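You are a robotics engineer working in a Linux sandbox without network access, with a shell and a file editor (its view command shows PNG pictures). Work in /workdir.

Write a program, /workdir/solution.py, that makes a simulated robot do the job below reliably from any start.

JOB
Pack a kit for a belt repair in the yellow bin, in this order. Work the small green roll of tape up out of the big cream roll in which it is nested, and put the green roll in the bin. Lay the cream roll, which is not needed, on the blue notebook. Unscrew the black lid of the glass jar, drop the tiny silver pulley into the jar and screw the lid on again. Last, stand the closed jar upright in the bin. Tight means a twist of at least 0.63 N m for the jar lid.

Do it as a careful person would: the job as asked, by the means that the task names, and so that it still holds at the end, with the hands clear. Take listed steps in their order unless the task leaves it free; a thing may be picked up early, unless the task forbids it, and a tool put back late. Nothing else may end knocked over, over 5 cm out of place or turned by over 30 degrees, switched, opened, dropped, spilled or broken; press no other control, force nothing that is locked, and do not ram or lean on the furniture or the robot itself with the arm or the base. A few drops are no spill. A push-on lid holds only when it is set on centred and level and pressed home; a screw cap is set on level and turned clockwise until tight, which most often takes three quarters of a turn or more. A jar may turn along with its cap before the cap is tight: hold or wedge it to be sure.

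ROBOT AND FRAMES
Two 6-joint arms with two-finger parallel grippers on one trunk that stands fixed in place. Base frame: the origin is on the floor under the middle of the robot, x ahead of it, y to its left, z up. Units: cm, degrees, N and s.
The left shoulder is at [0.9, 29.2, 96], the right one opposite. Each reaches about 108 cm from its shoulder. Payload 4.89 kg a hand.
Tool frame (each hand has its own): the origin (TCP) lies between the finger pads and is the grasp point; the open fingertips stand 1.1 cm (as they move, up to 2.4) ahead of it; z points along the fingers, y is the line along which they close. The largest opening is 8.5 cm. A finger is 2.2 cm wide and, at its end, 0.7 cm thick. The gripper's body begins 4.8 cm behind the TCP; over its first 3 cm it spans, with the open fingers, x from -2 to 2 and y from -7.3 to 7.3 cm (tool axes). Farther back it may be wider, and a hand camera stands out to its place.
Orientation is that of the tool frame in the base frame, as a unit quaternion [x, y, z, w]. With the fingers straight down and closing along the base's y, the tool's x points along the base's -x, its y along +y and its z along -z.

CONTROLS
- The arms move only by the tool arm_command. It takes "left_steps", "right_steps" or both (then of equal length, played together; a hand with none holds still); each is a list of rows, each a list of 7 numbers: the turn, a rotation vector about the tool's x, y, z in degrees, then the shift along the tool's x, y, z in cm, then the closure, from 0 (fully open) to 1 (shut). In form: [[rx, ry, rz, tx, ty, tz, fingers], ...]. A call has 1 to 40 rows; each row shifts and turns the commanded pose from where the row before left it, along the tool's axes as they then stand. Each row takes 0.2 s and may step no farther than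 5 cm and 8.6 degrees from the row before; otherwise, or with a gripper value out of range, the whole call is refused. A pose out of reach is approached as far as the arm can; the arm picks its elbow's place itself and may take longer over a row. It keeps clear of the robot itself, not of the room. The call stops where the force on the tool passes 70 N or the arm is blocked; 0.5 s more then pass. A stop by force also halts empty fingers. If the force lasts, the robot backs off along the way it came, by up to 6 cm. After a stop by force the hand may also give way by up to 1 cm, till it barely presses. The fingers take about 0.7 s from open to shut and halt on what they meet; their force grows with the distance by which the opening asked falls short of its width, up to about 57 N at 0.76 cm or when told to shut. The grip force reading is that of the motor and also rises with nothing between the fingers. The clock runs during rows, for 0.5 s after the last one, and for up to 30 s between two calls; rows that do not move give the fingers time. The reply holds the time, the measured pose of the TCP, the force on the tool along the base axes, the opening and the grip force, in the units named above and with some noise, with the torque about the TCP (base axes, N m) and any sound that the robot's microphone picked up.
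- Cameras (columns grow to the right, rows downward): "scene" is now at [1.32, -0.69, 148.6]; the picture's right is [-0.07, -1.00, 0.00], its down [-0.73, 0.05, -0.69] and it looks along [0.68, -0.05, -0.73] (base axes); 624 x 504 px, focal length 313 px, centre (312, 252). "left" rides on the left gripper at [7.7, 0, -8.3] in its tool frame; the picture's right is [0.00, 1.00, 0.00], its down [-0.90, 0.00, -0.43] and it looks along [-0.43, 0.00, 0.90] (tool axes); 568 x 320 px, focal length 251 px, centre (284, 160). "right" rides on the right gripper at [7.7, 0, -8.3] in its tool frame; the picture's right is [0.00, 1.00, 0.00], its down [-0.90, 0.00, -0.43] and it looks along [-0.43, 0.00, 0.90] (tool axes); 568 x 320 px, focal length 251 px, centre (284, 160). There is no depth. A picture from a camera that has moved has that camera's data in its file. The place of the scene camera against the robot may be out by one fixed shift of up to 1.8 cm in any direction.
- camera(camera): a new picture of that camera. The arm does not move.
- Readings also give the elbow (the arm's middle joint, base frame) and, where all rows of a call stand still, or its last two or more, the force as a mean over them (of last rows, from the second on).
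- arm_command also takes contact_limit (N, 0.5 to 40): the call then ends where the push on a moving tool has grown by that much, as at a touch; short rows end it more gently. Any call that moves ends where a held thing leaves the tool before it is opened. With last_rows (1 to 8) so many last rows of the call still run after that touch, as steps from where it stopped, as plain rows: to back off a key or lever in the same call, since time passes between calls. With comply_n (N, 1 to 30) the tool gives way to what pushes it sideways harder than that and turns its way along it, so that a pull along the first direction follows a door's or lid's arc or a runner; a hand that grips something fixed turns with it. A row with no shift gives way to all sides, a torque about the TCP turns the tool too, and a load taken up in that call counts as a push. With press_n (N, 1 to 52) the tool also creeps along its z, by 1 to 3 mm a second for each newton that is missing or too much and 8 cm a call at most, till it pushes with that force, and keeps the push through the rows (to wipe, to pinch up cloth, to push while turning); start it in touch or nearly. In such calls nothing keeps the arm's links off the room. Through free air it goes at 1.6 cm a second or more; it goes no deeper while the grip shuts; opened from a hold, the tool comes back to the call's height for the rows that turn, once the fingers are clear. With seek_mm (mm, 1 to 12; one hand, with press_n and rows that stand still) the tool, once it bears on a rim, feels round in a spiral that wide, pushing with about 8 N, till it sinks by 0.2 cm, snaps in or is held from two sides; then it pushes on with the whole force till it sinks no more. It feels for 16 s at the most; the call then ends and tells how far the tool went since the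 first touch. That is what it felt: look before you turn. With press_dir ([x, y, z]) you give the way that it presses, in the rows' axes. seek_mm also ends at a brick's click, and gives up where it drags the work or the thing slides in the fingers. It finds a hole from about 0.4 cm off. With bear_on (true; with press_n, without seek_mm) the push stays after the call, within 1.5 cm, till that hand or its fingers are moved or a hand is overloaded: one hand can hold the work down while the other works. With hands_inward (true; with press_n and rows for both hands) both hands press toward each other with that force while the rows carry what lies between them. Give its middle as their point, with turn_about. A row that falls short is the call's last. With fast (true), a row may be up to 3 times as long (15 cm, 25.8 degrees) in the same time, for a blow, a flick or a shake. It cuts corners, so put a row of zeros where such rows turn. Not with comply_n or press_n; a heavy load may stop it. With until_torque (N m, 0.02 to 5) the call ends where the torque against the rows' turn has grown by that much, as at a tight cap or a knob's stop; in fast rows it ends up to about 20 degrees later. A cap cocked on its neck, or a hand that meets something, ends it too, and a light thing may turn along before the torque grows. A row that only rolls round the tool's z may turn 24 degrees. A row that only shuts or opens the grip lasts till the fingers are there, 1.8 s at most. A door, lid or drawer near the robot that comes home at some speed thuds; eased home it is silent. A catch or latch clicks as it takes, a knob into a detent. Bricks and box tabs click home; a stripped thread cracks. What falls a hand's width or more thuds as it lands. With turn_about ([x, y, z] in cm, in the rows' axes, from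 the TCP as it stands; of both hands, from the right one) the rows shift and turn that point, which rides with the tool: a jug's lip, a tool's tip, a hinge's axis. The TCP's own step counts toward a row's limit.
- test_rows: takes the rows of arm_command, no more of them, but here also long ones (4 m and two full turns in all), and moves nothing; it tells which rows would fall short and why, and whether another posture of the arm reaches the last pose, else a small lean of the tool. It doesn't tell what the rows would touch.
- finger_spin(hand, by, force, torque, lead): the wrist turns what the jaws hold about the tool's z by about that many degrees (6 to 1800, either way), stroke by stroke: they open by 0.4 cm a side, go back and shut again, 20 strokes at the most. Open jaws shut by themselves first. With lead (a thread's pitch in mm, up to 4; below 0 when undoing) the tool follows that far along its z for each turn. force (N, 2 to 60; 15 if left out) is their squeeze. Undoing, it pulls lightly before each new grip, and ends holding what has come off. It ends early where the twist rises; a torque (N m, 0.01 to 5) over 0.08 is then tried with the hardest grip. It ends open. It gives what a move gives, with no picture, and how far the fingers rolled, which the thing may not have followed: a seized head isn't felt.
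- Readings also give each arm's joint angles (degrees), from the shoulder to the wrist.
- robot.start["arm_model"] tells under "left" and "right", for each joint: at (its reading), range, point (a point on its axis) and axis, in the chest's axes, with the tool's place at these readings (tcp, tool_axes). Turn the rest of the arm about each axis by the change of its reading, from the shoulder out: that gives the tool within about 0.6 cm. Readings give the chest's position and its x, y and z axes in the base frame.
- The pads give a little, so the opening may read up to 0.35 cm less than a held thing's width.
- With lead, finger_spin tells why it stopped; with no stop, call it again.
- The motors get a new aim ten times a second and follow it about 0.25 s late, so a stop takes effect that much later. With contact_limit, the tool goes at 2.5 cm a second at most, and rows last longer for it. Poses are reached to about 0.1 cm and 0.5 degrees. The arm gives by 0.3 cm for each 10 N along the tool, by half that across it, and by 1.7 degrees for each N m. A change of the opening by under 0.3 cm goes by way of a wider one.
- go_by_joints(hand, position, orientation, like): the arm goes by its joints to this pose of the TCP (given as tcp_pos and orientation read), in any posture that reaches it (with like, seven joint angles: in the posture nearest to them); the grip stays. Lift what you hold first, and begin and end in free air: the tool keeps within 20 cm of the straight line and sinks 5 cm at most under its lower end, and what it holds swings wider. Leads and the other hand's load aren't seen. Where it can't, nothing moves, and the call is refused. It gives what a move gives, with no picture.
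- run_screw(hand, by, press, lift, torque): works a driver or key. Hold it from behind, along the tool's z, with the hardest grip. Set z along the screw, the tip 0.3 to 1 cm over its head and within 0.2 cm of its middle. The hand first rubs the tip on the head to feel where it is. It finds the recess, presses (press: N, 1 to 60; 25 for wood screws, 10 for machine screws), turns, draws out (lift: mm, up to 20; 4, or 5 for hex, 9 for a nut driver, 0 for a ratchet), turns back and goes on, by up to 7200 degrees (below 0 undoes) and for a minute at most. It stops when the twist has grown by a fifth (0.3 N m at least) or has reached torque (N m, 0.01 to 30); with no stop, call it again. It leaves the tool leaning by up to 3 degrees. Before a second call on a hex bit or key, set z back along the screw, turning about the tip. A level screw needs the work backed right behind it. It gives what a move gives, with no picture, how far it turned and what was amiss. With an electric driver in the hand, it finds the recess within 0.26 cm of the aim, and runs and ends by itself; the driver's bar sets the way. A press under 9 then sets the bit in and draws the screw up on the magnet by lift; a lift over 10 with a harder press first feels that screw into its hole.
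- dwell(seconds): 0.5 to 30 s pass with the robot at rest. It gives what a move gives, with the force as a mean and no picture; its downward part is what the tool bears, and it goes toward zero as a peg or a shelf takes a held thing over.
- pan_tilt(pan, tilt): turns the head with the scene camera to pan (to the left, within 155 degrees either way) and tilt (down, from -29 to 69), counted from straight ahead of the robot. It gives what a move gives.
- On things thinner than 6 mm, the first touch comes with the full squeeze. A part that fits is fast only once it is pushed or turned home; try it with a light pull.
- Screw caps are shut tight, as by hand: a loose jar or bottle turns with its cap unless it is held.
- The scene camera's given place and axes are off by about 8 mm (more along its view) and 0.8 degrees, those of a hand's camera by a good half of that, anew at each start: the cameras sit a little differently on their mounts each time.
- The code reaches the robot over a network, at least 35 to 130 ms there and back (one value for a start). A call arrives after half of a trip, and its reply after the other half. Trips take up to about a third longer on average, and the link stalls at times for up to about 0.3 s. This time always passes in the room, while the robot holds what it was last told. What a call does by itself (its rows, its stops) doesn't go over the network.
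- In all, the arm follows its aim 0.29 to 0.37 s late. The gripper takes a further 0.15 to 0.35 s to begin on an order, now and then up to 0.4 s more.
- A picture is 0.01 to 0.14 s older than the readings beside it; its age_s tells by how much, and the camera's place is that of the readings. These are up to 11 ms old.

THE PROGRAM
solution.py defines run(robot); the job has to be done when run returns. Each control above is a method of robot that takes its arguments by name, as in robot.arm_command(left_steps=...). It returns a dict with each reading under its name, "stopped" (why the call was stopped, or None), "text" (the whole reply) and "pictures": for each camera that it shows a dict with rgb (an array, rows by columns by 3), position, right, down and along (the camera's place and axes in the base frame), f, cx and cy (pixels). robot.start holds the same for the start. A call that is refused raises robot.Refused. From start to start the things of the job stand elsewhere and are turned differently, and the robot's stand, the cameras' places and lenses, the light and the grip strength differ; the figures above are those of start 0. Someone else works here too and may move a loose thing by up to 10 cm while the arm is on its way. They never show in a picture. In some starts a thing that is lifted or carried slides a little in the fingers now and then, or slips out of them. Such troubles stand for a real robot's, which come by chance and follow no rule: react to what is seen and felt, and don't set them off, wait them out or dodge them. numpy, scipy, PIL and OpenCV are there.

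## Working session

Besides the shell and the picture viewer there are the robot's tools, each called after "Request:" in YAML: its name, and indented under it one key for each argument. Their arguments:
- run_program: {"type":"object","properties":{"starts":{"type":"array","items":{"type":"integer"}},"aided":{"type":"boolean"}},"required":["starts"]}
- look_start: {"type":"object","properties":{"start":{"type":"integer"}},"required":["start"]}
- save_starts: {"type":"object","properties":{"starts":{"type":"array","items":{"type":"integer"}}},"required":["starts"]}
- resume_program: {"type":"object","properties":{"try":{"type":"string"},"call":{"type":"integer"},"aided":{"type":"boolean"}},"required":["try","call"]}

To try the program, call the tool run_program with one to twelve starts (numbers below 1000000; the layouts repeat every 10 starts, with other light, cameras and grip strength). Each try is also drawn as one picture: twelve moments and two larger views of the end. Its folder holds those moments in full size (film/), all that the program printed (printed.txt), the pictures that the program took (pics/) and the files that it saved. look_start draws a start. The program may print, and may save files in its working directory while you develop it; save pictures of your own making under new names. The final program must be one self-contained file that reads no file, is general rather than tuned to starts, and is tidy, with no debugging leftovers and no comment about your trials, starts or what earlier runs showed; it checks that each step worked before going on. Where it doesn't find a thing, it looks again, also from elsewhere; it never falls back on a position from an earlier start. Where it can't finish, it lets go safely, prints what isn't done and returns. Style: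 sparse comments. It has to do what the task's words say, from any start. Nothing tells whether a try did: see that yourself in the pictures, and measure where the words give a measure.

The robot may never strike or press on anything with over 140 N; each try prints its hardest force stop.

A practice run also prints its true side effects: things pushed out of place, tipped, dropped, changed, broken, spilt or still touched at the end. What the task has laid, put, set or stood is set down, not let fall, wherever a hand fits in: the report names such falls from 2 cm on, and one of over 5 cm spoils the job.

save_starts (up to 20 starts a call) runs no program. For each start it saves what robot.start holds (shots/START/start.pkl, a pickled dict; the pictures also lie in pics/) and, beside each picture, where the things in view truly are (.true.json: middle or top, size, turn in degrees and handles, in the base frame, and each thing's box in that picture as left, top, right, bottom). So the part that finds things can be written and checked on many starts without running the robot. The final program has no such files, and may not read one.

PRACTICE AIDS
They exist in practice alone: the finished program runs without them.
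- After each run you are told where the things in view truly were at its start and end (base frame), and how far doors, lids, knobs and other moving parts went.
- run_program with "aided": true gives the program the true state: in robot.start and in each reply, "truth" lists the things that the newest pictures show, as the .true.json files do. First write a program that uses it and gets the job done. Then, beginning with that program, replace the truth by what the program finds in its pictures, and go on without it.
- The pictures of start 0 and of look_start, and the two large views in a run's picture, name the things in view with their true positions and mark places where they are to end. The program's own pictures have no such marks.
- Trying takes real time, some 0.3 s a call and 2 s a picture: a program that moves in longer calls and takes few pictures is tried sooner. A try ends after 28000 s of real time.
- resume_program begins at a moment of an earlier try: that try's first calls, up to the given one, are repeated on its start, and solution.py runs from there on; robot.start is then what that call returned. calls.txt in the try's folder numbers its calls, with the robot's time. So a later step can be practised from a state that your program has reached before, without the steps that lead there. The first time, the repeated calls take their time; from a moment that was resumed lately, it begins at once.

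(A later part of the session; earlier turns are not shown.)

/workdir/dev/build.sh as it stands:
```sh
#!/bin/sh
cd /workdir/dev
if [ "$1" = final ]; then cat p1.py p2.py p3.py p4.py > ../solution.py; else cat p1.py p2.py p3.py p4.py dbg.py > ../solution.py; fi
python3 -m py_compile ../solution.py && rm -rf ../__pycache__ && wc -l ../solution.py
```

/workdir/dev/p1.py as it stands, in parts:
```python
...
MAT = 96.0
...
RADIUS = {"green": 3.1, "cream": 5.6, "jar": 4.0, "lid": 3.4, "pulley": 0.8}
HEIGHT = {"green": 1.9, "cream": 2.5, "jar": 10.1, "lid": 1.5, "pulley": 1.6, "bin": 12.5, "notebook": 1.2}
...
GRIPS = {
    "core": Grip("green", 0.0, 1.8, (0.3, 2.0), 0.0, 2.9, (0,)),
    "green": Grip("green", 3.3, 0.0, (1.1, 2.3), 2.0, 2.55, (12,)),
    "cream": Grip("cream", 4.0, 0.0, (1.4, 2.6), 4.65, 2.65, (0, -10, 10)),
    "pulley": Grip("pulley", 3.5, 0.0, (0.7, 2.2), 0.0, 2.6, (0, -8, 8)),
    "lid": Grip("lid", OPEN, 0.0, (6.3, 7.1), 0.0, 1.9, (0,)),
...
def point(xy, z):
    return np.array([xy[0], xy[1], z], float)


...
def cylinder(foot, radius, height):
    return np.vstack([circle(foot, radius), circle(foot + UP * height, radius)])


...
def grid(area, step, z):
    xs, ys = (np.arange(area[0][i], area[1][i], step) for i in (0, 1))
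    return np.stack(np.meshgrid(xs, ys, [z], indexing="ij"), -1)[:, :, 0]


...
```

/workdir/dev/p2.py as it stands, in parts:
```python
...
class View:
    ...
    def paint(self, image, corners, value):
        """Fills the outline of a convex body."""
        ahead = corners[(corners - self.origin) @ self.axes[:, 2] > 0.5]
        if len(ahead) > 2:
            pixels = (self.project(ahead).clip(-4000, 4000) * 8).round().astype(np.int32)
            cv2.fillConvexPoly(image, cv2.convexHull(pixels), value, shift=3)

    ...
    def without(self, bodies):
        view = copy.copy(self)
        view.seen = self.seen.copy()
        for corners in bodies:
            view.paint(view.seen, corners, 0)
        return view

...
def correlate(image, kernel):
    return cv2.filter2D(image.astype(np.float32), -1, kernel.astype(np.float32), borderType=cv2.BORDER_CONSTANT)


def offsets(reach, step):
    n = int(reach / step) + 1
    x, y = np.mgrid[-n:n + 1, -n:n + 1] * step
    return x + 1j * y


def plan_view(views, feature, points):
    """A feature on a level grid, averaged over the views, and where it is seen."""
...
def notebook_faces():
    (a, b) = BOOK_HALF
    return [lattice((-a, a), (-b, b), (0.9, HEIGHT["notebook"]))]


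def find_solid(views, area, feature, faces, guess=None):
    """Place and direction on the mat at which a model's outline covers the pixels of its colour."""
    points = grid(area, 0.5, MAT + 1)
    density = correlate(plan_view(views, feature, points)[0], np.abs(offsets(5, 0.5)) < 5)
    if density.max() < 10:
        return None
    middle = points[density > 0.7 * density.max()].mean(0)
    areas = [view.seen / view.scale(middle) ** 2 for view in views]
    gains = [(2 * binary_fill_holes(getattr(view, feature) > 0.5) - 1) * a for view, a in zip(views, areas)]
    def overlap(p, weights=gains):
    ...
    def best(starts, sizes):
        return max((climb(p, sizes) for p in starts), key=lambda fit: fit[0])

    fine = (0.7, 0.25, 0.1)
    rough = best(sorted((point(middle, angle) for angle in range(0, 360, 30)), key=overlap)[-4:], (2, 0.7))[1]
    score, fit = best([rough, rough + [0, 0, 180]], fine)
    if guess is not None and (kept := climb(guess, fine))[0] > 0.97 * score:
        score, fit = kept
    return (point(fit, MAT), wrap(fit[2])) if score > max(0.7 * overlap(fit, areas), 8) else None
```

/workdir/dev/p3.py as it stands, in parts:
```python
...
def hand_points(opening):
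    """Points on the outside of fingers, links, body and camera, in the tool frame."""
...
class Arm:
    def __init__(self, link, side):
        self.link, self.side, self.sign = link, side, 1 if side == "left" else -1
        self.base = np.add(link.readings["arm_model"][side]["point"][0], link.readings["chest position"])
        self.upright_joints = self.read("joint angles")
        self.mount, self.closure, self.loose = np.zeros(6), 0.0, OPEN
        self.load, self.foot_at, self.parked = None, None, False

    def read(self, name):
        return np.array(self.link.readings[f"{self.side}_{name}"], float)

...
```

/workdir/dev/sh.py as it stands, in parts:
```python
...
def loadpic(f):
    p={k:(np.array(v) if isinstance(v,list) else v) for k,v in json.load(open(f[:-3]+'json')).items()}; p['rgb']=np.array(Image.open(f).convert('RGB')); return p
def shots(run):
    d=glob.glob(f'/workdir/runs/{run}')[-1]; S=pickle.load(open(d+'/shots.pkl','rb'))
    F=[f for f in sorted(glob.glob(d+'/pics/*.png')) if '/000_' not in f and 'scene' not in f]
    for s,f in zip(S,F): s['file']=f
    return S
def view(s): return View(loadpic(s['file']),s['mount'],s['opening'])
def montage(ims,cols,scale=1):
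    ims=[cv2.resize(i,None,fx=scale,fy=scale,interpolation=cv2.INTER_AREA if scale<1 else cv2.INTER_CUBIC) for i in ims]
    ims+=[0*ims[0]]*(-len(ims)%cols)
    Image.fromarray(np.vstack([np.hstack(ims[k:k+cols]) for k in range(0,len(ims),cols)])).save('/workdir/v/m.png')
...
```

```bash
cd /workdir; cut -c1-220 runs/012_start31/log.txt | tail -120; cat runs/012_start31/printed.txt
```

```text
      find bin  [ 60.88 -23.09  96.  ] err [0.08 0.01] 
68 154s pack_green>put_in_bin>deliver>carry>move r [ 60.1  -18.06 112.5 ] F [-0.5, -0.3, -0.4] T [0.0, 0.01, 0.02] w 1.73 g 52.2   
69 161s pack_green>put_in_bin>deliver>set_down>touch_down r [ 60.13 -18.09 100.21] F [0.5, 0.3, -0.3] T [0.0, 0.03, 0.0] w 1.73 g 53.0   
70 164s pack_green>put_in_bin>deliver>set_down>touch_down r [ 60.08 -18.08  99.19] F [0.1, 0.3, 0.9] T [0.01, 0.03, -0.03] w 1.73 g 52.4 stopped in row 13 (right hand): the force on the tool changed by as much as was ask
71 165s pack_green>put_in_bin>deliver>set_down>withdraw>let_go>fingers r [ 60.08 -18.08  99.18] F [0.2, 0.6, 0.4] T [0.02, -0.01, 0.0] w 3.34 g 0.0   
72 168s pack_green>put_in_bin>deliver>set_down>withdraw>rise>move r [ 60.08 -18.1  113.01] F [-0.1, 0.4, 0.5] T [0.01, 0.0, -0.02] w 3.34 g 0.0   
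73 170s pack_green>put_in_bin>deliver>set_down>withdraw>fingers r [ 60.08 -18.1  113.01] F [0.0, 0.1, -0.2] T [0.01, 0.02, -0.01] w 8.52 g 0.0   
74 174s pack_green>check_in_bin>look_down>travel>move r [ 63.81 -28.13 122.37] F [-0.3, -0.4, -0.3] T [-0.01, 0.0, -0.01] w 8.52 g 0.0   
75 pack_green>check_in_bin>look_down>_l>look PIC right
      find bin  [ 60.9  -23.19  96.  ] err [ 0.1  -0.09] 
      find green  [ 59.1 -16.2  96.4] err [-0.  -0.1] 
76 177s lay_cream>locate>look_down>travel>move r [ 54.96  -3.64 122.4 ] F [0.2, 0.0, -1.0] T [0.03, -0.01, 0.0] w 8.52 g 0.0   
77 lay_cream>locate>look_down>_l>look PIC right
      find bin  [ 60.93 -23.33  96.  ] err [ 0.13 -0.23] 
      find notebook  [70.42  4.67 96.  ] err [ 0.52 -0.23] 
      find jar  None  [46.2, 15.3, 100.9]
      find cream  [51.95  1.4  96.  ] err [-0.05  0.1 ] 
78 184s lay_cream>take>reach_for>travel>move r [ 54.19  -2.61 112.94] F [0.5, -0.1, 0.4] T [0.01, 0.0, 0.03] w 8.52 g 0.0   
79 lay_cream>take>reach_for>_l>look PIC right
      find cream near [52.   1.3 96. ] err [-0. -0.] 
80 185s lay_cream>take>reach_for>fingers r [ 54.2   -2.61 112.94] F [0.0, -1.0, 1.2] T [0.0, 0.0, 0.01] w 4.02 g 0.0   
81 191s lay_cream>take>reach_for>feel_to>move r [ 54.27  -2.67 101.14] F [-0.5, 0.1, -0.1] T [-0.02, -0.02, -0.03] w 4.02 g 0.0   
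82 195s lay_cream>take>reach_for>move r [54.22 -2.8  98.65] F [-0.2, -0.1, 0.3] T [-0.03, 0.0, -0.05] w 4.02 g 0.0   
83 196s lay_cream>take>fingers r [54.22 -2.81 98.67] F [-1.1, 0.4, 1.0] T [-0.06, -0.06, -0.01] w 1.94 g 52.4   
84 198s lay_cream>deliver>carry>rise>move r [ 54.32  -2.76 101.08] F [-0.4, -0.1, -0.3] T [-0.05, -0.02, 0.0] w 1.94 g 52.7   
85 201s lay_cream>deliver>carry>move r [ 68.07   0.65 101.12] F [-0.6, -0.6, -0.6] T [-0.02, 0.02, 0.0] w 1.94 g 53.1   
86 203s lay_cream>deliver>watch>park>move l [ 31.43  34.42 136.23] F [-0.6, -0.6, 0.0] T [-0.03, 0.02, 0.01] w 8.52 g 0.0   
87 lay_cream>deliver>watch>_l>look PIC right
88 lay_cream>deliver>watch>_l>look PIC left
      find notebook  None  [69.9, 4.9, 96.6]
TROUBLE the notebook is not in sight
89 207s recover>put_aside>carry>move r [ 55.52  -2.68 101.16] F [0.6, -0.6, -1.2] T [-0.03, 0.01, -0.03] w 1.94 g 53.0   
90 209s recover>put_aside>set_down>touch_down r [55.47 -2.64 99.63] F [-0.4, 1.0, -0.8] T [-0.02, -0.03, 0.02] w 1.94 g 52.4   
91 212s recover>put_aside>set_down>touch_down r [55.42 -2.68 98.67] F [0.1, -0.1, -0.2] T [-0.06, 0.05, 0.01] w 1.94 g 52.4 stopped in row 13 (right hand): the force on the tool changed by as much as was asked; the comma
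92 214s recover>put_aside>set_down>withdraw>let_go>fingers r [55.41 -2.68 98.66] F [0.4, 0.3, 0.3] T [-0.02, 0.0, 0.01] w 4.04 g 0.0   
93 217s recover>put_aside>set_down>withdraw>rise>move r [ 55.52  -2.61 113.08] F [0.2, -1.1, 0.0] T [0.0, -0.01, 0.01] w 4.04 g 0.0   
94 218s recover>put_aside>set_down>withdraw>fingers r [ 55.53  -2.61 113.08] F [0.6, -0.8, 0.5] T [-0.01, 0.02, 0.01] w 8.49 g 0.0   
95 222s lay_cream>locate>look_down>travel>move r [ 56.75  -3.26 122.24] F [0.5, -0.1, 0.1] T [0.01, -0.02, -0.01] w 8.49 g 0.2   
96 lay_cream>locate>look_down>_l>look PIC right
      find bin  [ 61.04 -23.41  96.  ] err [ 0.24 -0.31] 
      find notebook  [70.51  4.62 96.  ] err [ 0.61 -0.28] 
      find jar  None  [46.2, 15.3, 100.9]
      find cream  [53.9  1.7 96. ] err [ 0.1 -0. ] 
97 229s lay_cream>take>reach_for>travel>move r [ 56.24  -2.41 113.05] F [-0.3, -0.3, -0.6] T [-0.01, 0.01, -0.05] w 8.51 g 0.0   
98 lay_cream>take>reach_for>_l>look PIC right
      find cream near [53.8   1.75 96.  ] err [-0.    0.05] 
99 230s lay_cream>take>reach_for>fingers r [ 56.23  -2.41 113.06] F [-0.5, -0.4, -1.3] T [-0.01, 0.0, 0.02] w 3.99 g 0.1   
100 236s lay_cream>take>reach_for>feel_to>move r [ 56.24  -2.28 101.08] F [0.7, 0.3, -0.1] T [0.01, 0.02, 0.01] w 3.99 g 0.2   
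101 238s lay_cream>take>reach_for>settle>move r [ 56.09  -2.29 101.13] F [0.1, -0.3, -0.9] T [0.0, 0.01, 0.03] w 3.99 g 0.1   
102 241s lay_cream>take>reach_for>move r [56.1  -2.28 98.63] F [0.0, 0.2, -0.6] T [-0.02, -0.01, 0.01] w 3.99 g 0.0   
103 243s lay_cream>take>fingers r [56.11 -2.27 98.65] F [0.3, -0.8, 0.4] T [-0.04, 0.06, -0.02] w 1.84 g 52.4   
104 245s lay_cream>deliver>carry>rise>move r [ 56.1   -2.28 101.11] F [0.3, 0.4, -0.8] T [0.01, -0.01, -0.01] w 1.84 g 52.6   
105 248s lay_cream>deliver>carry>move r [ 68.16   0.67 100.97] F [0.4, -0.1, -0.7] T [-0.03, 0.01, -0.01] w 1.84 g 52.7   
106 250s lay_cream>deliver>watch>park>move l [ 31.34  34.42 136.11] F [0.6, 0.5, 0.4] T [0.02, -0.01, 0.05] w 8.52 g 0.0   
107 lay_cream>deliver>watch>_l>look PIC right
108 lay_cream>deliver>watch>_l>look PIC left
      find notebook  None  [69.9, 4.9, 96.6]
TROUBLE the notebook is not in sight
109 253s recover>put_aside>carry>move r [ 55.45  -2.69 101.07] F [0.3, 1.0, -0.7] T [-0.03, 0.01, -0.03] w 1.84 g 53.2   
110 255s recover>put_aside>set_down>touch_down r [55.45 -2.58 99.71] F [-0.4, -0.3, -1.9] T [-0.05, -0.02, 0.02] w 1.84 g 53.4   
111 259s recover>put_aside>set_down>touch_down r [55.58 -2.72 98.66] F [0.3, 0.3, 1.6] T [-0.02, 0.1, 0.01] w 1.84 g 52.8 stopped in row 14 (right hand): the force on the tool changed by as much as was asked; the command
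112 260s recover>put_aside>set_down>withdraw>let_go>fingers r [55.58 -2.72 98.66] F [-0.5, -0.3, 0.4] T [0.01, -0.02, 0.0] w 4.05 g 0.1   
113 263s recover>put_aside>set_down>withdraw>rise>move r [ 55.37  -2.75 113.02] F [-0.3, 0.6, -0.8] T [-0.01, 0.0, 0.01] w 4.05 g 0.0   
114 264s recover>put_aside>set_down>withdraw>fingers r [ 55.37  -2.75 113.02] F [0.4, 1.0, -0.5] T [-0.02, 0.0, 0.01] w 8.5 g 0.1   
115 268s lay_cream>locate>look_down>travel>move r [ 56.82  -3.3  122.26] F [0.4, 1.5, 0.9] T [0.01, 0.0, 0.0] w 8.5 g 0.1   
116 lay_cream>locate>look_down>_l>look PIC right
      find bin  [ 60.93 -23.33  96.  ] err [ 0.13 -0.23] 
      find notebook  [70.33  4.72 96.  ] err [ 0.43 -0.18] 
      find jar  None  [46.2, 15.3, 100.9]
      find cream  [54.05  1.7  96.  ] err [0.05 0.1 ] 
117 274s lay_cream>take>reach_for>travel>move r [ 56.37  -2.42 113.1 ] F [0.3, 0.6, 0.5] T [0.04, 0.01, -0.02] w 8.5 g 0.0   
118 lay_cream>take>reach_for>_l>look PIC right
      find cream near [53.95  1.6  96.  ] err [-0.05 -0.  ] 
119 276s lay_cream>take>reach_for>fingers r [ 56.37  -2.42 113.09] F [0.7, -0.6, 0.1] T [0.04, 0.0, 0.0] w 3.95 g 0.0   
120 282s lay_cream>take>reach_for>feel_to>move r [ 56.45  -2.44 101.15] F [0.0, 0.3, -0.2] T [-0.03, -0.02, -0.02] w 3.95 g 0.1   
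121 283s lay_cream>take>reach_for>settle>move r [ 56.31  -2.45 101.04] F [-0.9, -0.5, 0.1] T [-0.03, -0.05, 0.04] w 3.95 g 0.1   
122 286s lay_cream>take>reach_for>move r [56.21 -2.33 98.75] F [-0.1, -0.2, -0.8] T [0.05, 0.0, 0.0] w 3.95 g 0.1   
123 288s lay_cream>take>fingers r [56.21 -2.32 98.75] F [-0.2, -0.1, 0.7] T [0.02, -0.04, -0.02] w 1.75 g 52.6   
124 290s lay_cream>deliver>carry>rise>move r [ 56.18  -2.44 101.02] F [0.5, -0.2, -0.3] T [-0.06, -0.04, -0.02] w 1.75 g 52.4   
125 293s lay_cream>deliver>carry>move r [ 68.24   0.69 101.06] F [0.4, 0.2, -0.8] T [-0.03, 0.04, 0.01] w 1.75 g 52.2   
126 295s lay_cream>deliver>watch>park>move l [ 31.32  34.5  136.18] F [0.1, -0.2, 0.1] T [-0.02, -0.03, 0.01] w 8.52 g 0.0   
127 lay_cream>deliver>watch>_l>look PIC right
128 lay_cream>deliver>watch>_l>look PIC left
      find notebook  None  [69.9, 4.9, 96.6]
TROUBLE the notebook is not in sight
129 298s recover>put_aside>carry>move r [ 55.56  -2.73 101.13] F [0.5, 0.5, -0.9] T [-0.03, -0.03, -0.02] w 1.63 g 52.4   
130 300s recover>put_aside>set_down>touch_down r [55.37 -2.61 99.71] F [-0.2, 0.0, -0.7] T [-0.03, -0.03, -0.01] w 1.63 g 52.4   
131 302s recover>put_aside>set_down>touch_down r [55.4  -2.59 99.4 ] F [0.1, 0.4, 0.5] T [0.05, 0.09, 0.01] w 1.63 g 52.4 stopped in row 7 (right hand): the force on the tool changed by as much as was asked; the commande
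132 304s recover>put_aside>set_down>withdraw>let_go>fingers r [55.41 -2.49 99.39] F [0.5, -0.2, 0.3] T [0.01, -0.03, -0.01] w 4.05 g 0.1   
133 306s recover>put_aside>set_down>withdraw>rise>move r [ 55.32  -2.44 113.  ] F [-0.3, 0.2, 0.3] T [0.02, 0.0, 0.03] w 4.05 g 0.1   
134 308s recover>put_aside>set_down>withdraw>fingers r [ 55.32  -2.45 113.  ] F [0.4, 0.4, 0.4] T [-0.03, -0.01, -0.02] w 8.5 g 0.1   
135 312s lay_cream>locate>look_down>travel>move r [ 56.83  -3.4  122.27] F [-0.5, -0.5, -0.3] T [0.01, -0.01, -0.01] w 8.5 g 0.2   
136 lay_cream>locate>look_down>_l>look PIC right
      find bin  [ 60.93 -23.33  96.  ] err [ 0.13 -0.23] 
      find notebook  [70.33  4.72 96.  ] err [ 0.43 -0.18] 
      find jar  None  [46.2, 15.3, 100.9]
      find cream  [53.9   1.85 96.  ] err [0.1  0.15] 
137 318s lay_cream>take>reach_for>travel>move r [ 56.12  -2.14 113.12] F [-0.7, 0.1, -1.5] T [0.02, -0.01, 0.0] w 8.5 g 0.0   
138 lay_cream>take>reach_for>_l>look PIC right
      find cream near [53.8   1.75 96.  ] err [-0.    0.05] 
139 320s lay_cream>take>reach_for>fingers r [ 56.12  -2.16 113.12] F [0.6, 0.7, -0.3] T [0.01, 0.01, -0.02] w 3.94 g 0.1   
140 326s lay_cream>take>reach_for>feel_to>move r [ 56.22  -2.17 101.13] F [-0.4, -0.6, -0.2] T [0.0, 0.0, 0.0] w 3.94 g 0.0   
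141 327s lay_cream>take>reach_for>settle>move r [ 56.09  -2.3  101.08] F [-0.1, 0.0, 0.5] T [-0.02, 0.0, 0.04] w 3.94 g 0.0   
142 331s lay_cream>take>reach_for>move r [56.1  -2.28 98.65] F [0.1, -0.2, 0.0] T [0.01, 0.0, 0.01] w 3.94 g 0.1   
143 332s lay_cream>take>fingers r [56.1  -2.28 98.65] F [-0.4, 0.1, 0.0] T [0.01, -0.06, 0.0] w 1.92 g 52.5   
144 334s lay_cream>deliver>carry>rise>move r [ 56.13  -2.2  101.12] F [-0.8, 0.5, -0.9] T [-0.03, -0.01, 0.02] w 1.92 g 52.5   
145 337s lay_cream>deliver>carry>move r [ 68.09   0.54 101.13] F [0.3, -0.2, -0.7] T [-0.02, 0.03, -0.01] w 1.92 g 53.0   
146 339s lay_cream>deliver>watch>park>move l [ 31.36  34.42 136.08] F [-0.8, -0.6, -0.8] T [0.01, 0.01, -0.02] w 8.52 g 0.1   
147 lay_cream>deliver>watch>_l>look PIC right
148 lay_cream>deliver>watch>_l>look PIC left
      find notebook  None  [69.9, 4.9, 96.6]
TROUBLE the notebook is not in sight
149 343s recover>put_aside>carry>move r [ 55.5   -2.59 101.06] F [-0.3, -0.2, -0.1] T [-0.04, -0.02, 0.01] w 1.92 g 53.0   
150 345s recover>put_aside>set_down>touch_down r [55.49 -2.71 99.67] F [-0.6, 0.4, -0.1] T [-0.02, -0.06, 0.0] w 1.92 g 53.0   
151 348s recover>put_aside>set_down>touch_down r [55.47 -2.72 98.66] F [-0.1, -0.2, -0.5] T [-0.05, 0.05, -0.01] w 1.92 g 52.9 stopped in row 13 (right hand): the force on the tool changed by as much as was asked; the co
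152 350s recover>put_aside>set_down>withdraw>let_go>fingers r [55.46 -2.73 98.66] F [0.6, -0.5, 0.7] T [-0.01, 0.01, -0.02] w 4.0 g 0.0   
153 352s recover>put_aside>set_down>withdraw>rise>move r [ 55.41  -2.62 112.94] F [1.0, 0.9, 1.1] T [0.0, -0.04, 0.01] w 4.0 g 0.1   
154 354s recover>put_aside>set_down>withdraw>fingers r [ 55.41  -2.63 112.95] F [0.3, 0.6, 0.4] T [0.0, 0.0, 0.0] w 8.5 g 0.2   
155 358s park>move r [ 31.3  -34.45 136.07] F [0.5, -0.2, -0.9] T [0.0, 0.01, 0.02] w 8.5 g 0.3   
156 360s park>move r [ 31.34 -34.32 136.16] F [-0.1, -0.1, -1.0] T [-0.01, -0.02, 0.0] w 8.5 g 0.1   
Trouble: the notebook is not in sight
Trouble: the notebook is not in sight
Trouble: the notebook is not in sight
Trouble: the notebook is not in sight
Not done: lay the cream roll on the notebook; unscrew the lid; drop the pulley into the jar; screw the lid on; stand the jar in the bin
```

```bash
cd /workdir/dev && python3 sh.py 012_start31,012_start32 'watch' 4 1 3 && echo ok
```

```text
ok
```

View /workdir/v/m.png

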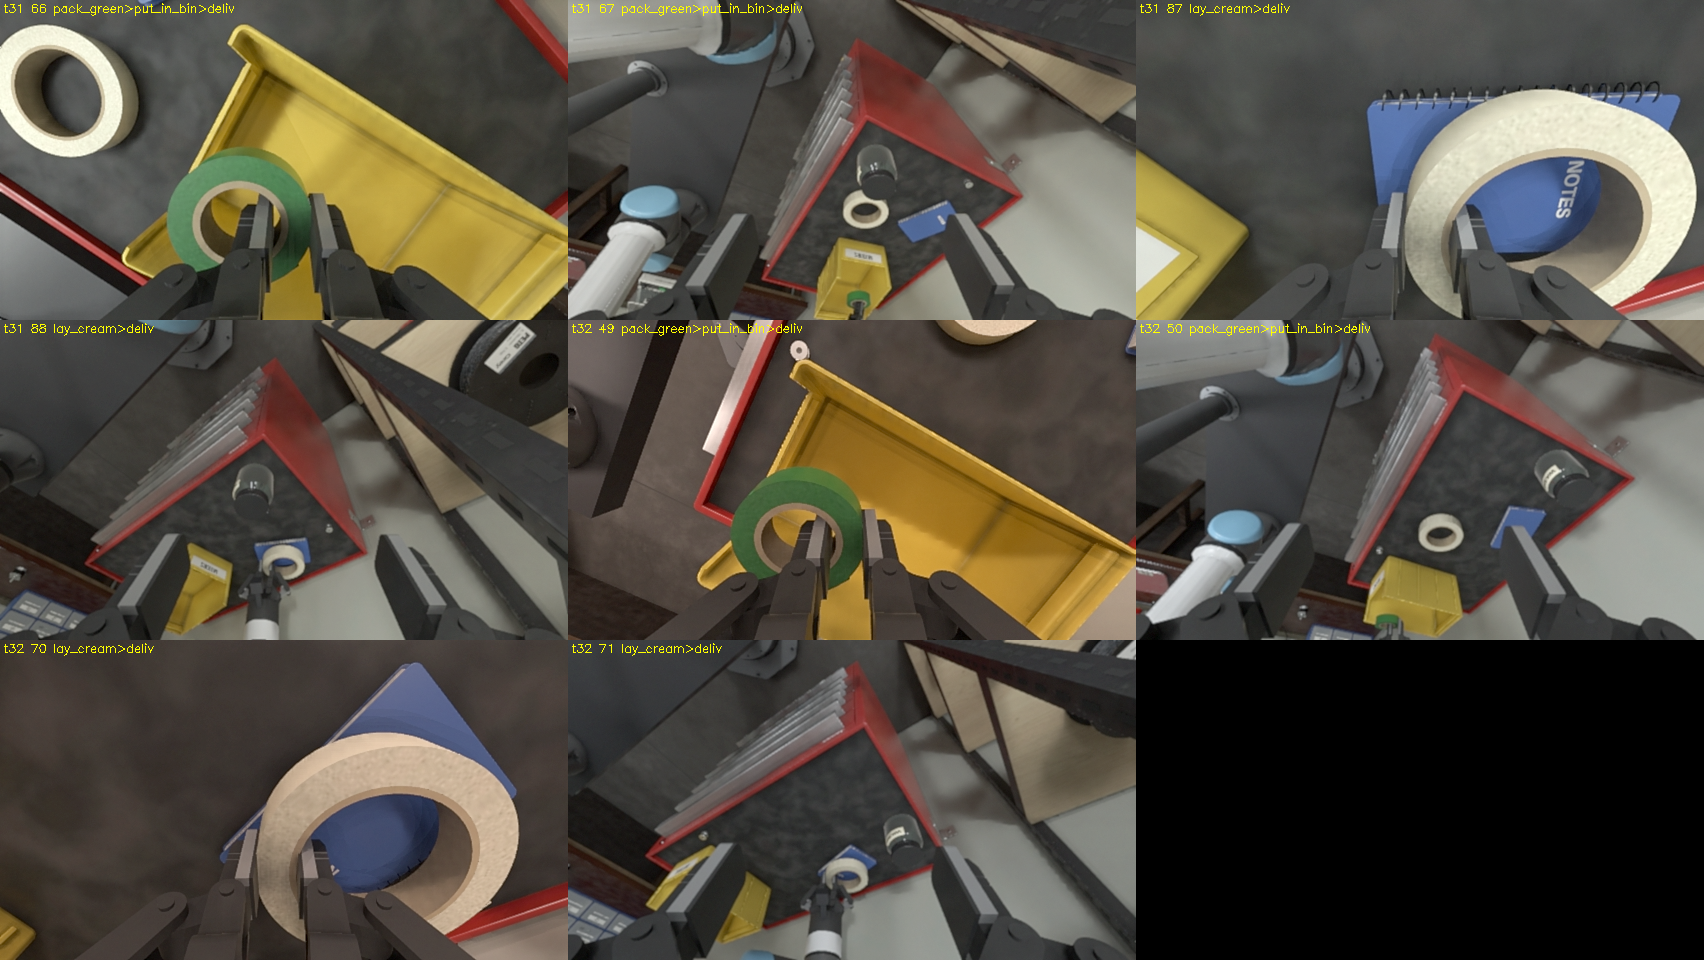

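```bash
cd /workdir/dev && cat > t12.py <<'E'
from sh import *
ims=[]
for run in ('012_start31','012_start32'):
    S=[s for s in shots(run) if 'lay_cream>deliver>watch' in s['where']][:2]
    a=S[0]
    name=GRIPS[a['load']].thing
    lp=a['foot_at']+cylinder(np.zeros(3),RADIUS[name],HEIGHT[name])@a['axes']
    load=a['place']+lp@a['axes'].T; hand=a['place']+hand_points(a['opening'])@a['axes'].T
    V=[view(S[0]).without([load]),view(S[1]).without([load,hand])]
    for v,s in zip(V,S):
        ims.append((loadpic(s['file'])['rgb']*(0.4+0.6*v.seen[...,None])).astype(np.uint8))
        ims.append((np.dstack([v.blue*v.seen]*3)*255).astype(np.uint8))
    pts=grid(a['top'],0.5,MAT+1)
    d=correlate(plan_view(V,'blue',pts)[0],np.abs(offsets(5,.5))<5); print(d.max())
    print(find_solid(V,a['top'],'blue',notebook_faces(),point(a['at']['notebook'],a['angle']['notebook'])),a['at'],a['T']['notebook'])
montage(ims,2,.8)
E
python3 t12.py
```

```text
91.58244
None {'bin': array([ 60.9 , -23.19,  96.  ]), 'notebook': array([70.42,  4.67, 96.  ]), 'jar': array([46.06, 15.38, 96.  ]), 'pulley': array([69.3, 20.8, 96. ]), 'green': array([ 59.1, -16.2,  96.4])} {'name': 'notebook', 'centre': [69.9, 4.9, 96.6], 'size': [10.0, 14.5, 1.2], 'yaw': -28.0, 'tilt': 0, 'foot_top_z': [96.0, 97.2]}
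111.620705
None {'bin': array([ 56.94, -23.78,  96.  ]), 'notebook': array([71.54,  8.75, 96.  ]), 'jar': array([65.88, 28.  , 96.  ]), 'pulley': array([ 41.8, -14.5,  96. ]), 'green': array([ 49.65, -24.3 ,  96.4 ])} {'name': 'notebook', 'centre': [71.7, 8.8, 96.6], 'size': [10.0, 14.5, 1.2], 'yaw': -163.0, 'tilt': 0, 'foot_top_z': [96.0, 97.2]}
```

View /workdir/v/m.png

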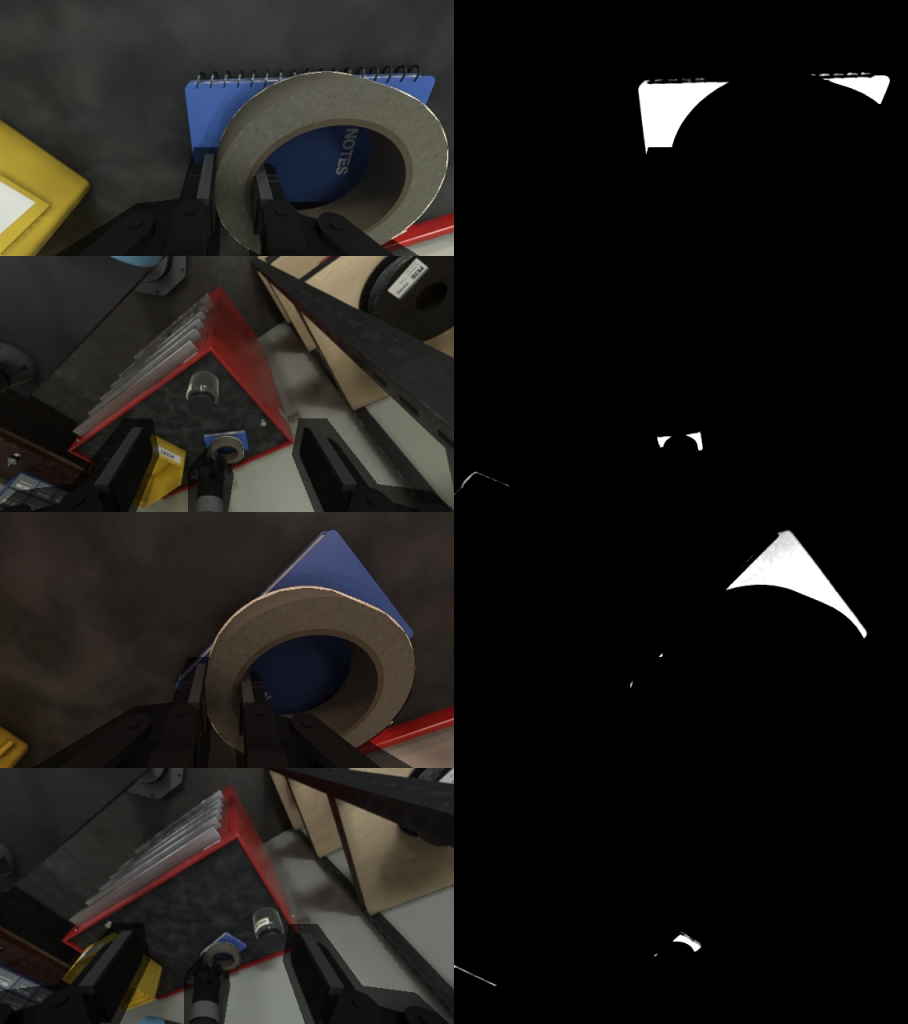

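```bash
cd /workdir/dev && cat >> t12.py <<'E'
src=open('p2.py').read()
src=src[src.index('def find_solid'):].replace("    return (point(fit","    print('score',score,fit,overlap(fit,areas),'guess',overlap(guess),overlap(guess,areas),'middle',middle)\n    return (point(fit")
exec(src)
print(find_solid(V,a['top'],'blue',notebook_faces(),point(a['at']['notebook'],a['angle']['notebook'])),a['angle'])
E
python3 t12.py
```

```text
91.58244
None {'bin': array([ 60.9 , -23.19,  96.  ]), 'notebook': array([70.42,  4.67, 96.  ]), 'jar': array([46.06, 15.38, 96.  ]), 'pulley': array([69.3, 20.8, 96. ]), 'green': array([ 59.1, -16.2,  96.4])} {'name': 'notebook', 'centre': [69.9, 4.9, 96.6], 'size': [10.0, 14.5, 1.2], 'yaw': -28.0, 'tilt': 0, 'foot_top_z': [96.0, 97.2]}
111.620705
None {'bin': array([ 56.94, -23.78,  96.  ]), 'notebook': array([71.54,  8.75, 96.  ]), 'jar': array([65.88, 28.  , 96.  ]), 'pulley': array([ 41.8, -14.5,  96. ]), 'green': array([ 49.65, -24.3 ,  96.4 ])} {'name': 'notebook', 'centre': [71.7, 8.8, 96.6], 'size': [10.0, 14.5, 1.2], 'yaw': -163.0, 'tilt': 0, 'foot_top_z': [96.0, 97.2]}
score 30.827912149002998 [ 71.88   8.83 107.5 ] 56.64709795563027 guess 25.851546973960957 62.6733762980138 middle [69.71 14.31 97.  ]
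None {'bin': np.float64(0.0), 'notebook': np.float64(106.5), 'cream': None}
```

```bash
cd /workdir/dev && python3 - <<'E'
import re
p=open('p2.py').read()
p=p.replace("score > max(0.7 * overlap(fit, areas), 8)","score > max(0.5 * overlap(fit, areas), 8)")
p=p.replace("""        for corners in bodies:
            view.paint(view.seen, corners, 0)
        return view""","""        hidden = np.zeros_like(self.seen)
        for corners in bodies:
            view.paint(hidden, corners, 1)
        view.seen = self.seen * (1 - cv2.dilate(hidden, np.ones((3, 3))))
        return view""").replace("""        view.seen = self.seen.copy()
        hidden""","""        hidden""")
open('p2.py','w').write(p)
p=open('p3.py').read()
p=p.replace("self.load, self.foot_at, self.parked = None, None, False","self.load, self.foot_at, self.held_lean, self.parked = None, None, 0.0, False")
open('p3.py','w').write(p)
E
python3 t12.py; ./build.sh
```

```text
90.207565
(array([70.64,  4.55, 96.  ]), np.float64(61.25)) {'bin': array([ 60.9 , -23.19,  96.  ]), 'notebook': array([70.42,  4.67, 96.  ]), 'jar': array([46.06, 15.38, 96.  ]), 'pulley': array([69.3, 20.8, 96. ]), 'green': array([ 59.1, -16.2,  96.4])} {'name': 'notebook', 'centre': [69.9, 4.9, 96.6], 'size': [10.0, 14.5, 1.2], 'yaw': -28.0, 'tilt': 0, 'foot_top_z': [96.0, 97.2]}
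108.379684
(array([71.88,  8.83, 96.  ]), np.float64(107.5)) {'bin': array([ 56.94, -23.78,  96.  ]), 'notebook': array([71.54,  8.75, 96.  ]), 'jar': array([65.88, 28.  , 96.  ]), 'pulley': array([ 41.8, -14.5,  96. ]), 'green': array([ 49.65, -24.3 ,  96.4 ])} {'name': 'notebook', 'centre': [71.7, 8.8, 96.6], 'size': [10.0, 14.5, 1.2], 'yaw': -163.0, 'tilt': 0, 'foot_top_z': [96.0, 97.2]}
score 34.788733843146666 [ 71.88   8.83 107.5 ] 50.136527069073395 guess 30.8667151308401 55.10228138583405 middle [69.63 14.32 97.  ]
(array([71.88,  8.83, 96.  ]), np.float64(107.5)) {'bin': np.float64(0.0), 'notebook': np.float64(106.5), 'cream': None}
1161 ../solution.py
```

Request:
run_program:
  starts: [31,32]
  aided: true

```text
start 31: the program ran to its end; ended at 564 s after 204 calls; force stops 0; side effects: none; picture: runs/013_start31/film.png
truly, at the start (base frame, cm): insulating tape middle [52.0, 1.3, 96.9], turned 180.0 degrees; parts bin middle [60.8, -23.1, 102.2], turned -170.0 degrees; masking tape middle [52.0, 1.3, 97.2], turned 180.0 degrees; notebook middle [69.9, 4.9, 96.6], turned -28.0 degrees; wash jar middle [46.2, 15.3, 100.9], turned -47.0 degrees; belt pulley middle [69.2, 20.4, 96.8], turned -27.0 degrees; motor bin top [60.8, -23.1, 96.4], turned -170.0 degrees; jar lid middle [46.2, 15.3, 105.4], turned -47.0 degrees; top tool chest drawer middle [51.7, -10.0, 87.2], slid to 0.0 (shut 0.0, open 37.5)
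truly, at the end (base frame, cm): parts bin middle [60.8, -23.1, 102.2], turned -170.0 degrees; masking tape middle [70.6, 4.5, 98.4], turned 117.0 degrees; notebook middle [69.9, 4.9, 96.6], turned -28.0 degrees; wash jar middle [61.0, -25.2, 101.3], turned -81.0 degrees; belt pulley middle [60.9, -25.2, 97.6], turned -1.0 degrees; motor bin top [60.8, -23.1, 96.4], turned -170.0 degrees; jar lid middle [61.0, -25.2, 105.8], turned -141.0 degrees
truly, parts that move: top tool chest drawer slides from 0 (shut) to 375 (open) mm: 0 at the start, 0 to 0 on the way, 0 at the end; second tool chest drawer slides from 0 (shut) to 375 (open) mm: 0 at the start, 0 to 0 on the way, 0 at the end; third tool chest drawer slides from 0 (shut) to 375 (open) mm: 0 at the start, 0 to 0 on the way, 0 at the end; fourth tool chest drawer slides from 0 (shut) to 375 (open) mm: 0 at the start, 0 to 0 on the way, 0 at the end

start 32: the program ran to its end; ended at 477 s after 192 calls; force stops 0; side effects: none; picture: runs/013_start32/film.png
truly, at the start (base frame, cm): insulating tape middle [48.5, -9.9, 96.9], turned -180.0 degrees; parts bin middle [57.0, -23.8, 102.2], turned -90.0 degrees; masking tape middle [53.7, -0.8, 97.2], turned -180.0 degrees; notebook middle [71.7, 8.8, 96.6], turned -163.0 degrees; wash jar middle [65.9, 28.0, 100.9], turned -73.0 degrees; belt pulley middle [42.0, -14.7, 96.8], turned 26.0 degrees; motor bin top [57.0, -23.8, 96.4], turned -90.0 degrees; jar lid middle [65.9, 28.0, 105.4], turned -73.0 degrees
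truly, at the end (base frame, cm): insulating tape middle [49.9, -24.3, 97.3], turned 73.0 degrees; parts bin middle [57.0, -23.8, 102.2], turned -90.0 degrees; masking tape middle [72.0, 9.0, 98.4], turned 129.0 degrees; notebook middle [71.7, 8.8, 96.6], turned -163.0 degrees; wash jar middle [44.8, -0.2, 100.9], turned -113.0 degrees; belt pulley middle [44.7, -0.2, 97.2], turned 48.0 degrees; motor bin top [57.0, -23.8, 96.4], turned -90.0 degrees
truly, parts that move: top tool chest drawer slides from 0 (shut) to 375 (open) mm: 0 at the start, 0 to 0 on the way, 0 at the end; second tool chest drawer slides from 0 (shut) to 375 (open) mm: 0 at the start, 0 to 0 on the way, 0 at the end; third tool chest drawer slides from 0 (shut) to 375 (open) mm: 0 at the start, 0 to 0 on the way, 0 at the end; fourth tool chest drawer slides from 0 (shut) to 375 (open) mm: 0 at the start, 0 to 0 on the way, 0 at the end
Trouble: the cream roll does not lie on the notebook
Trouble: no way to hold the jar
Trouble: no way to hold the jar
Trouble: no way to hold the jar
Trouble: no way to hold the jar
Not done: screw the lid on; stand the jar in the bin
```

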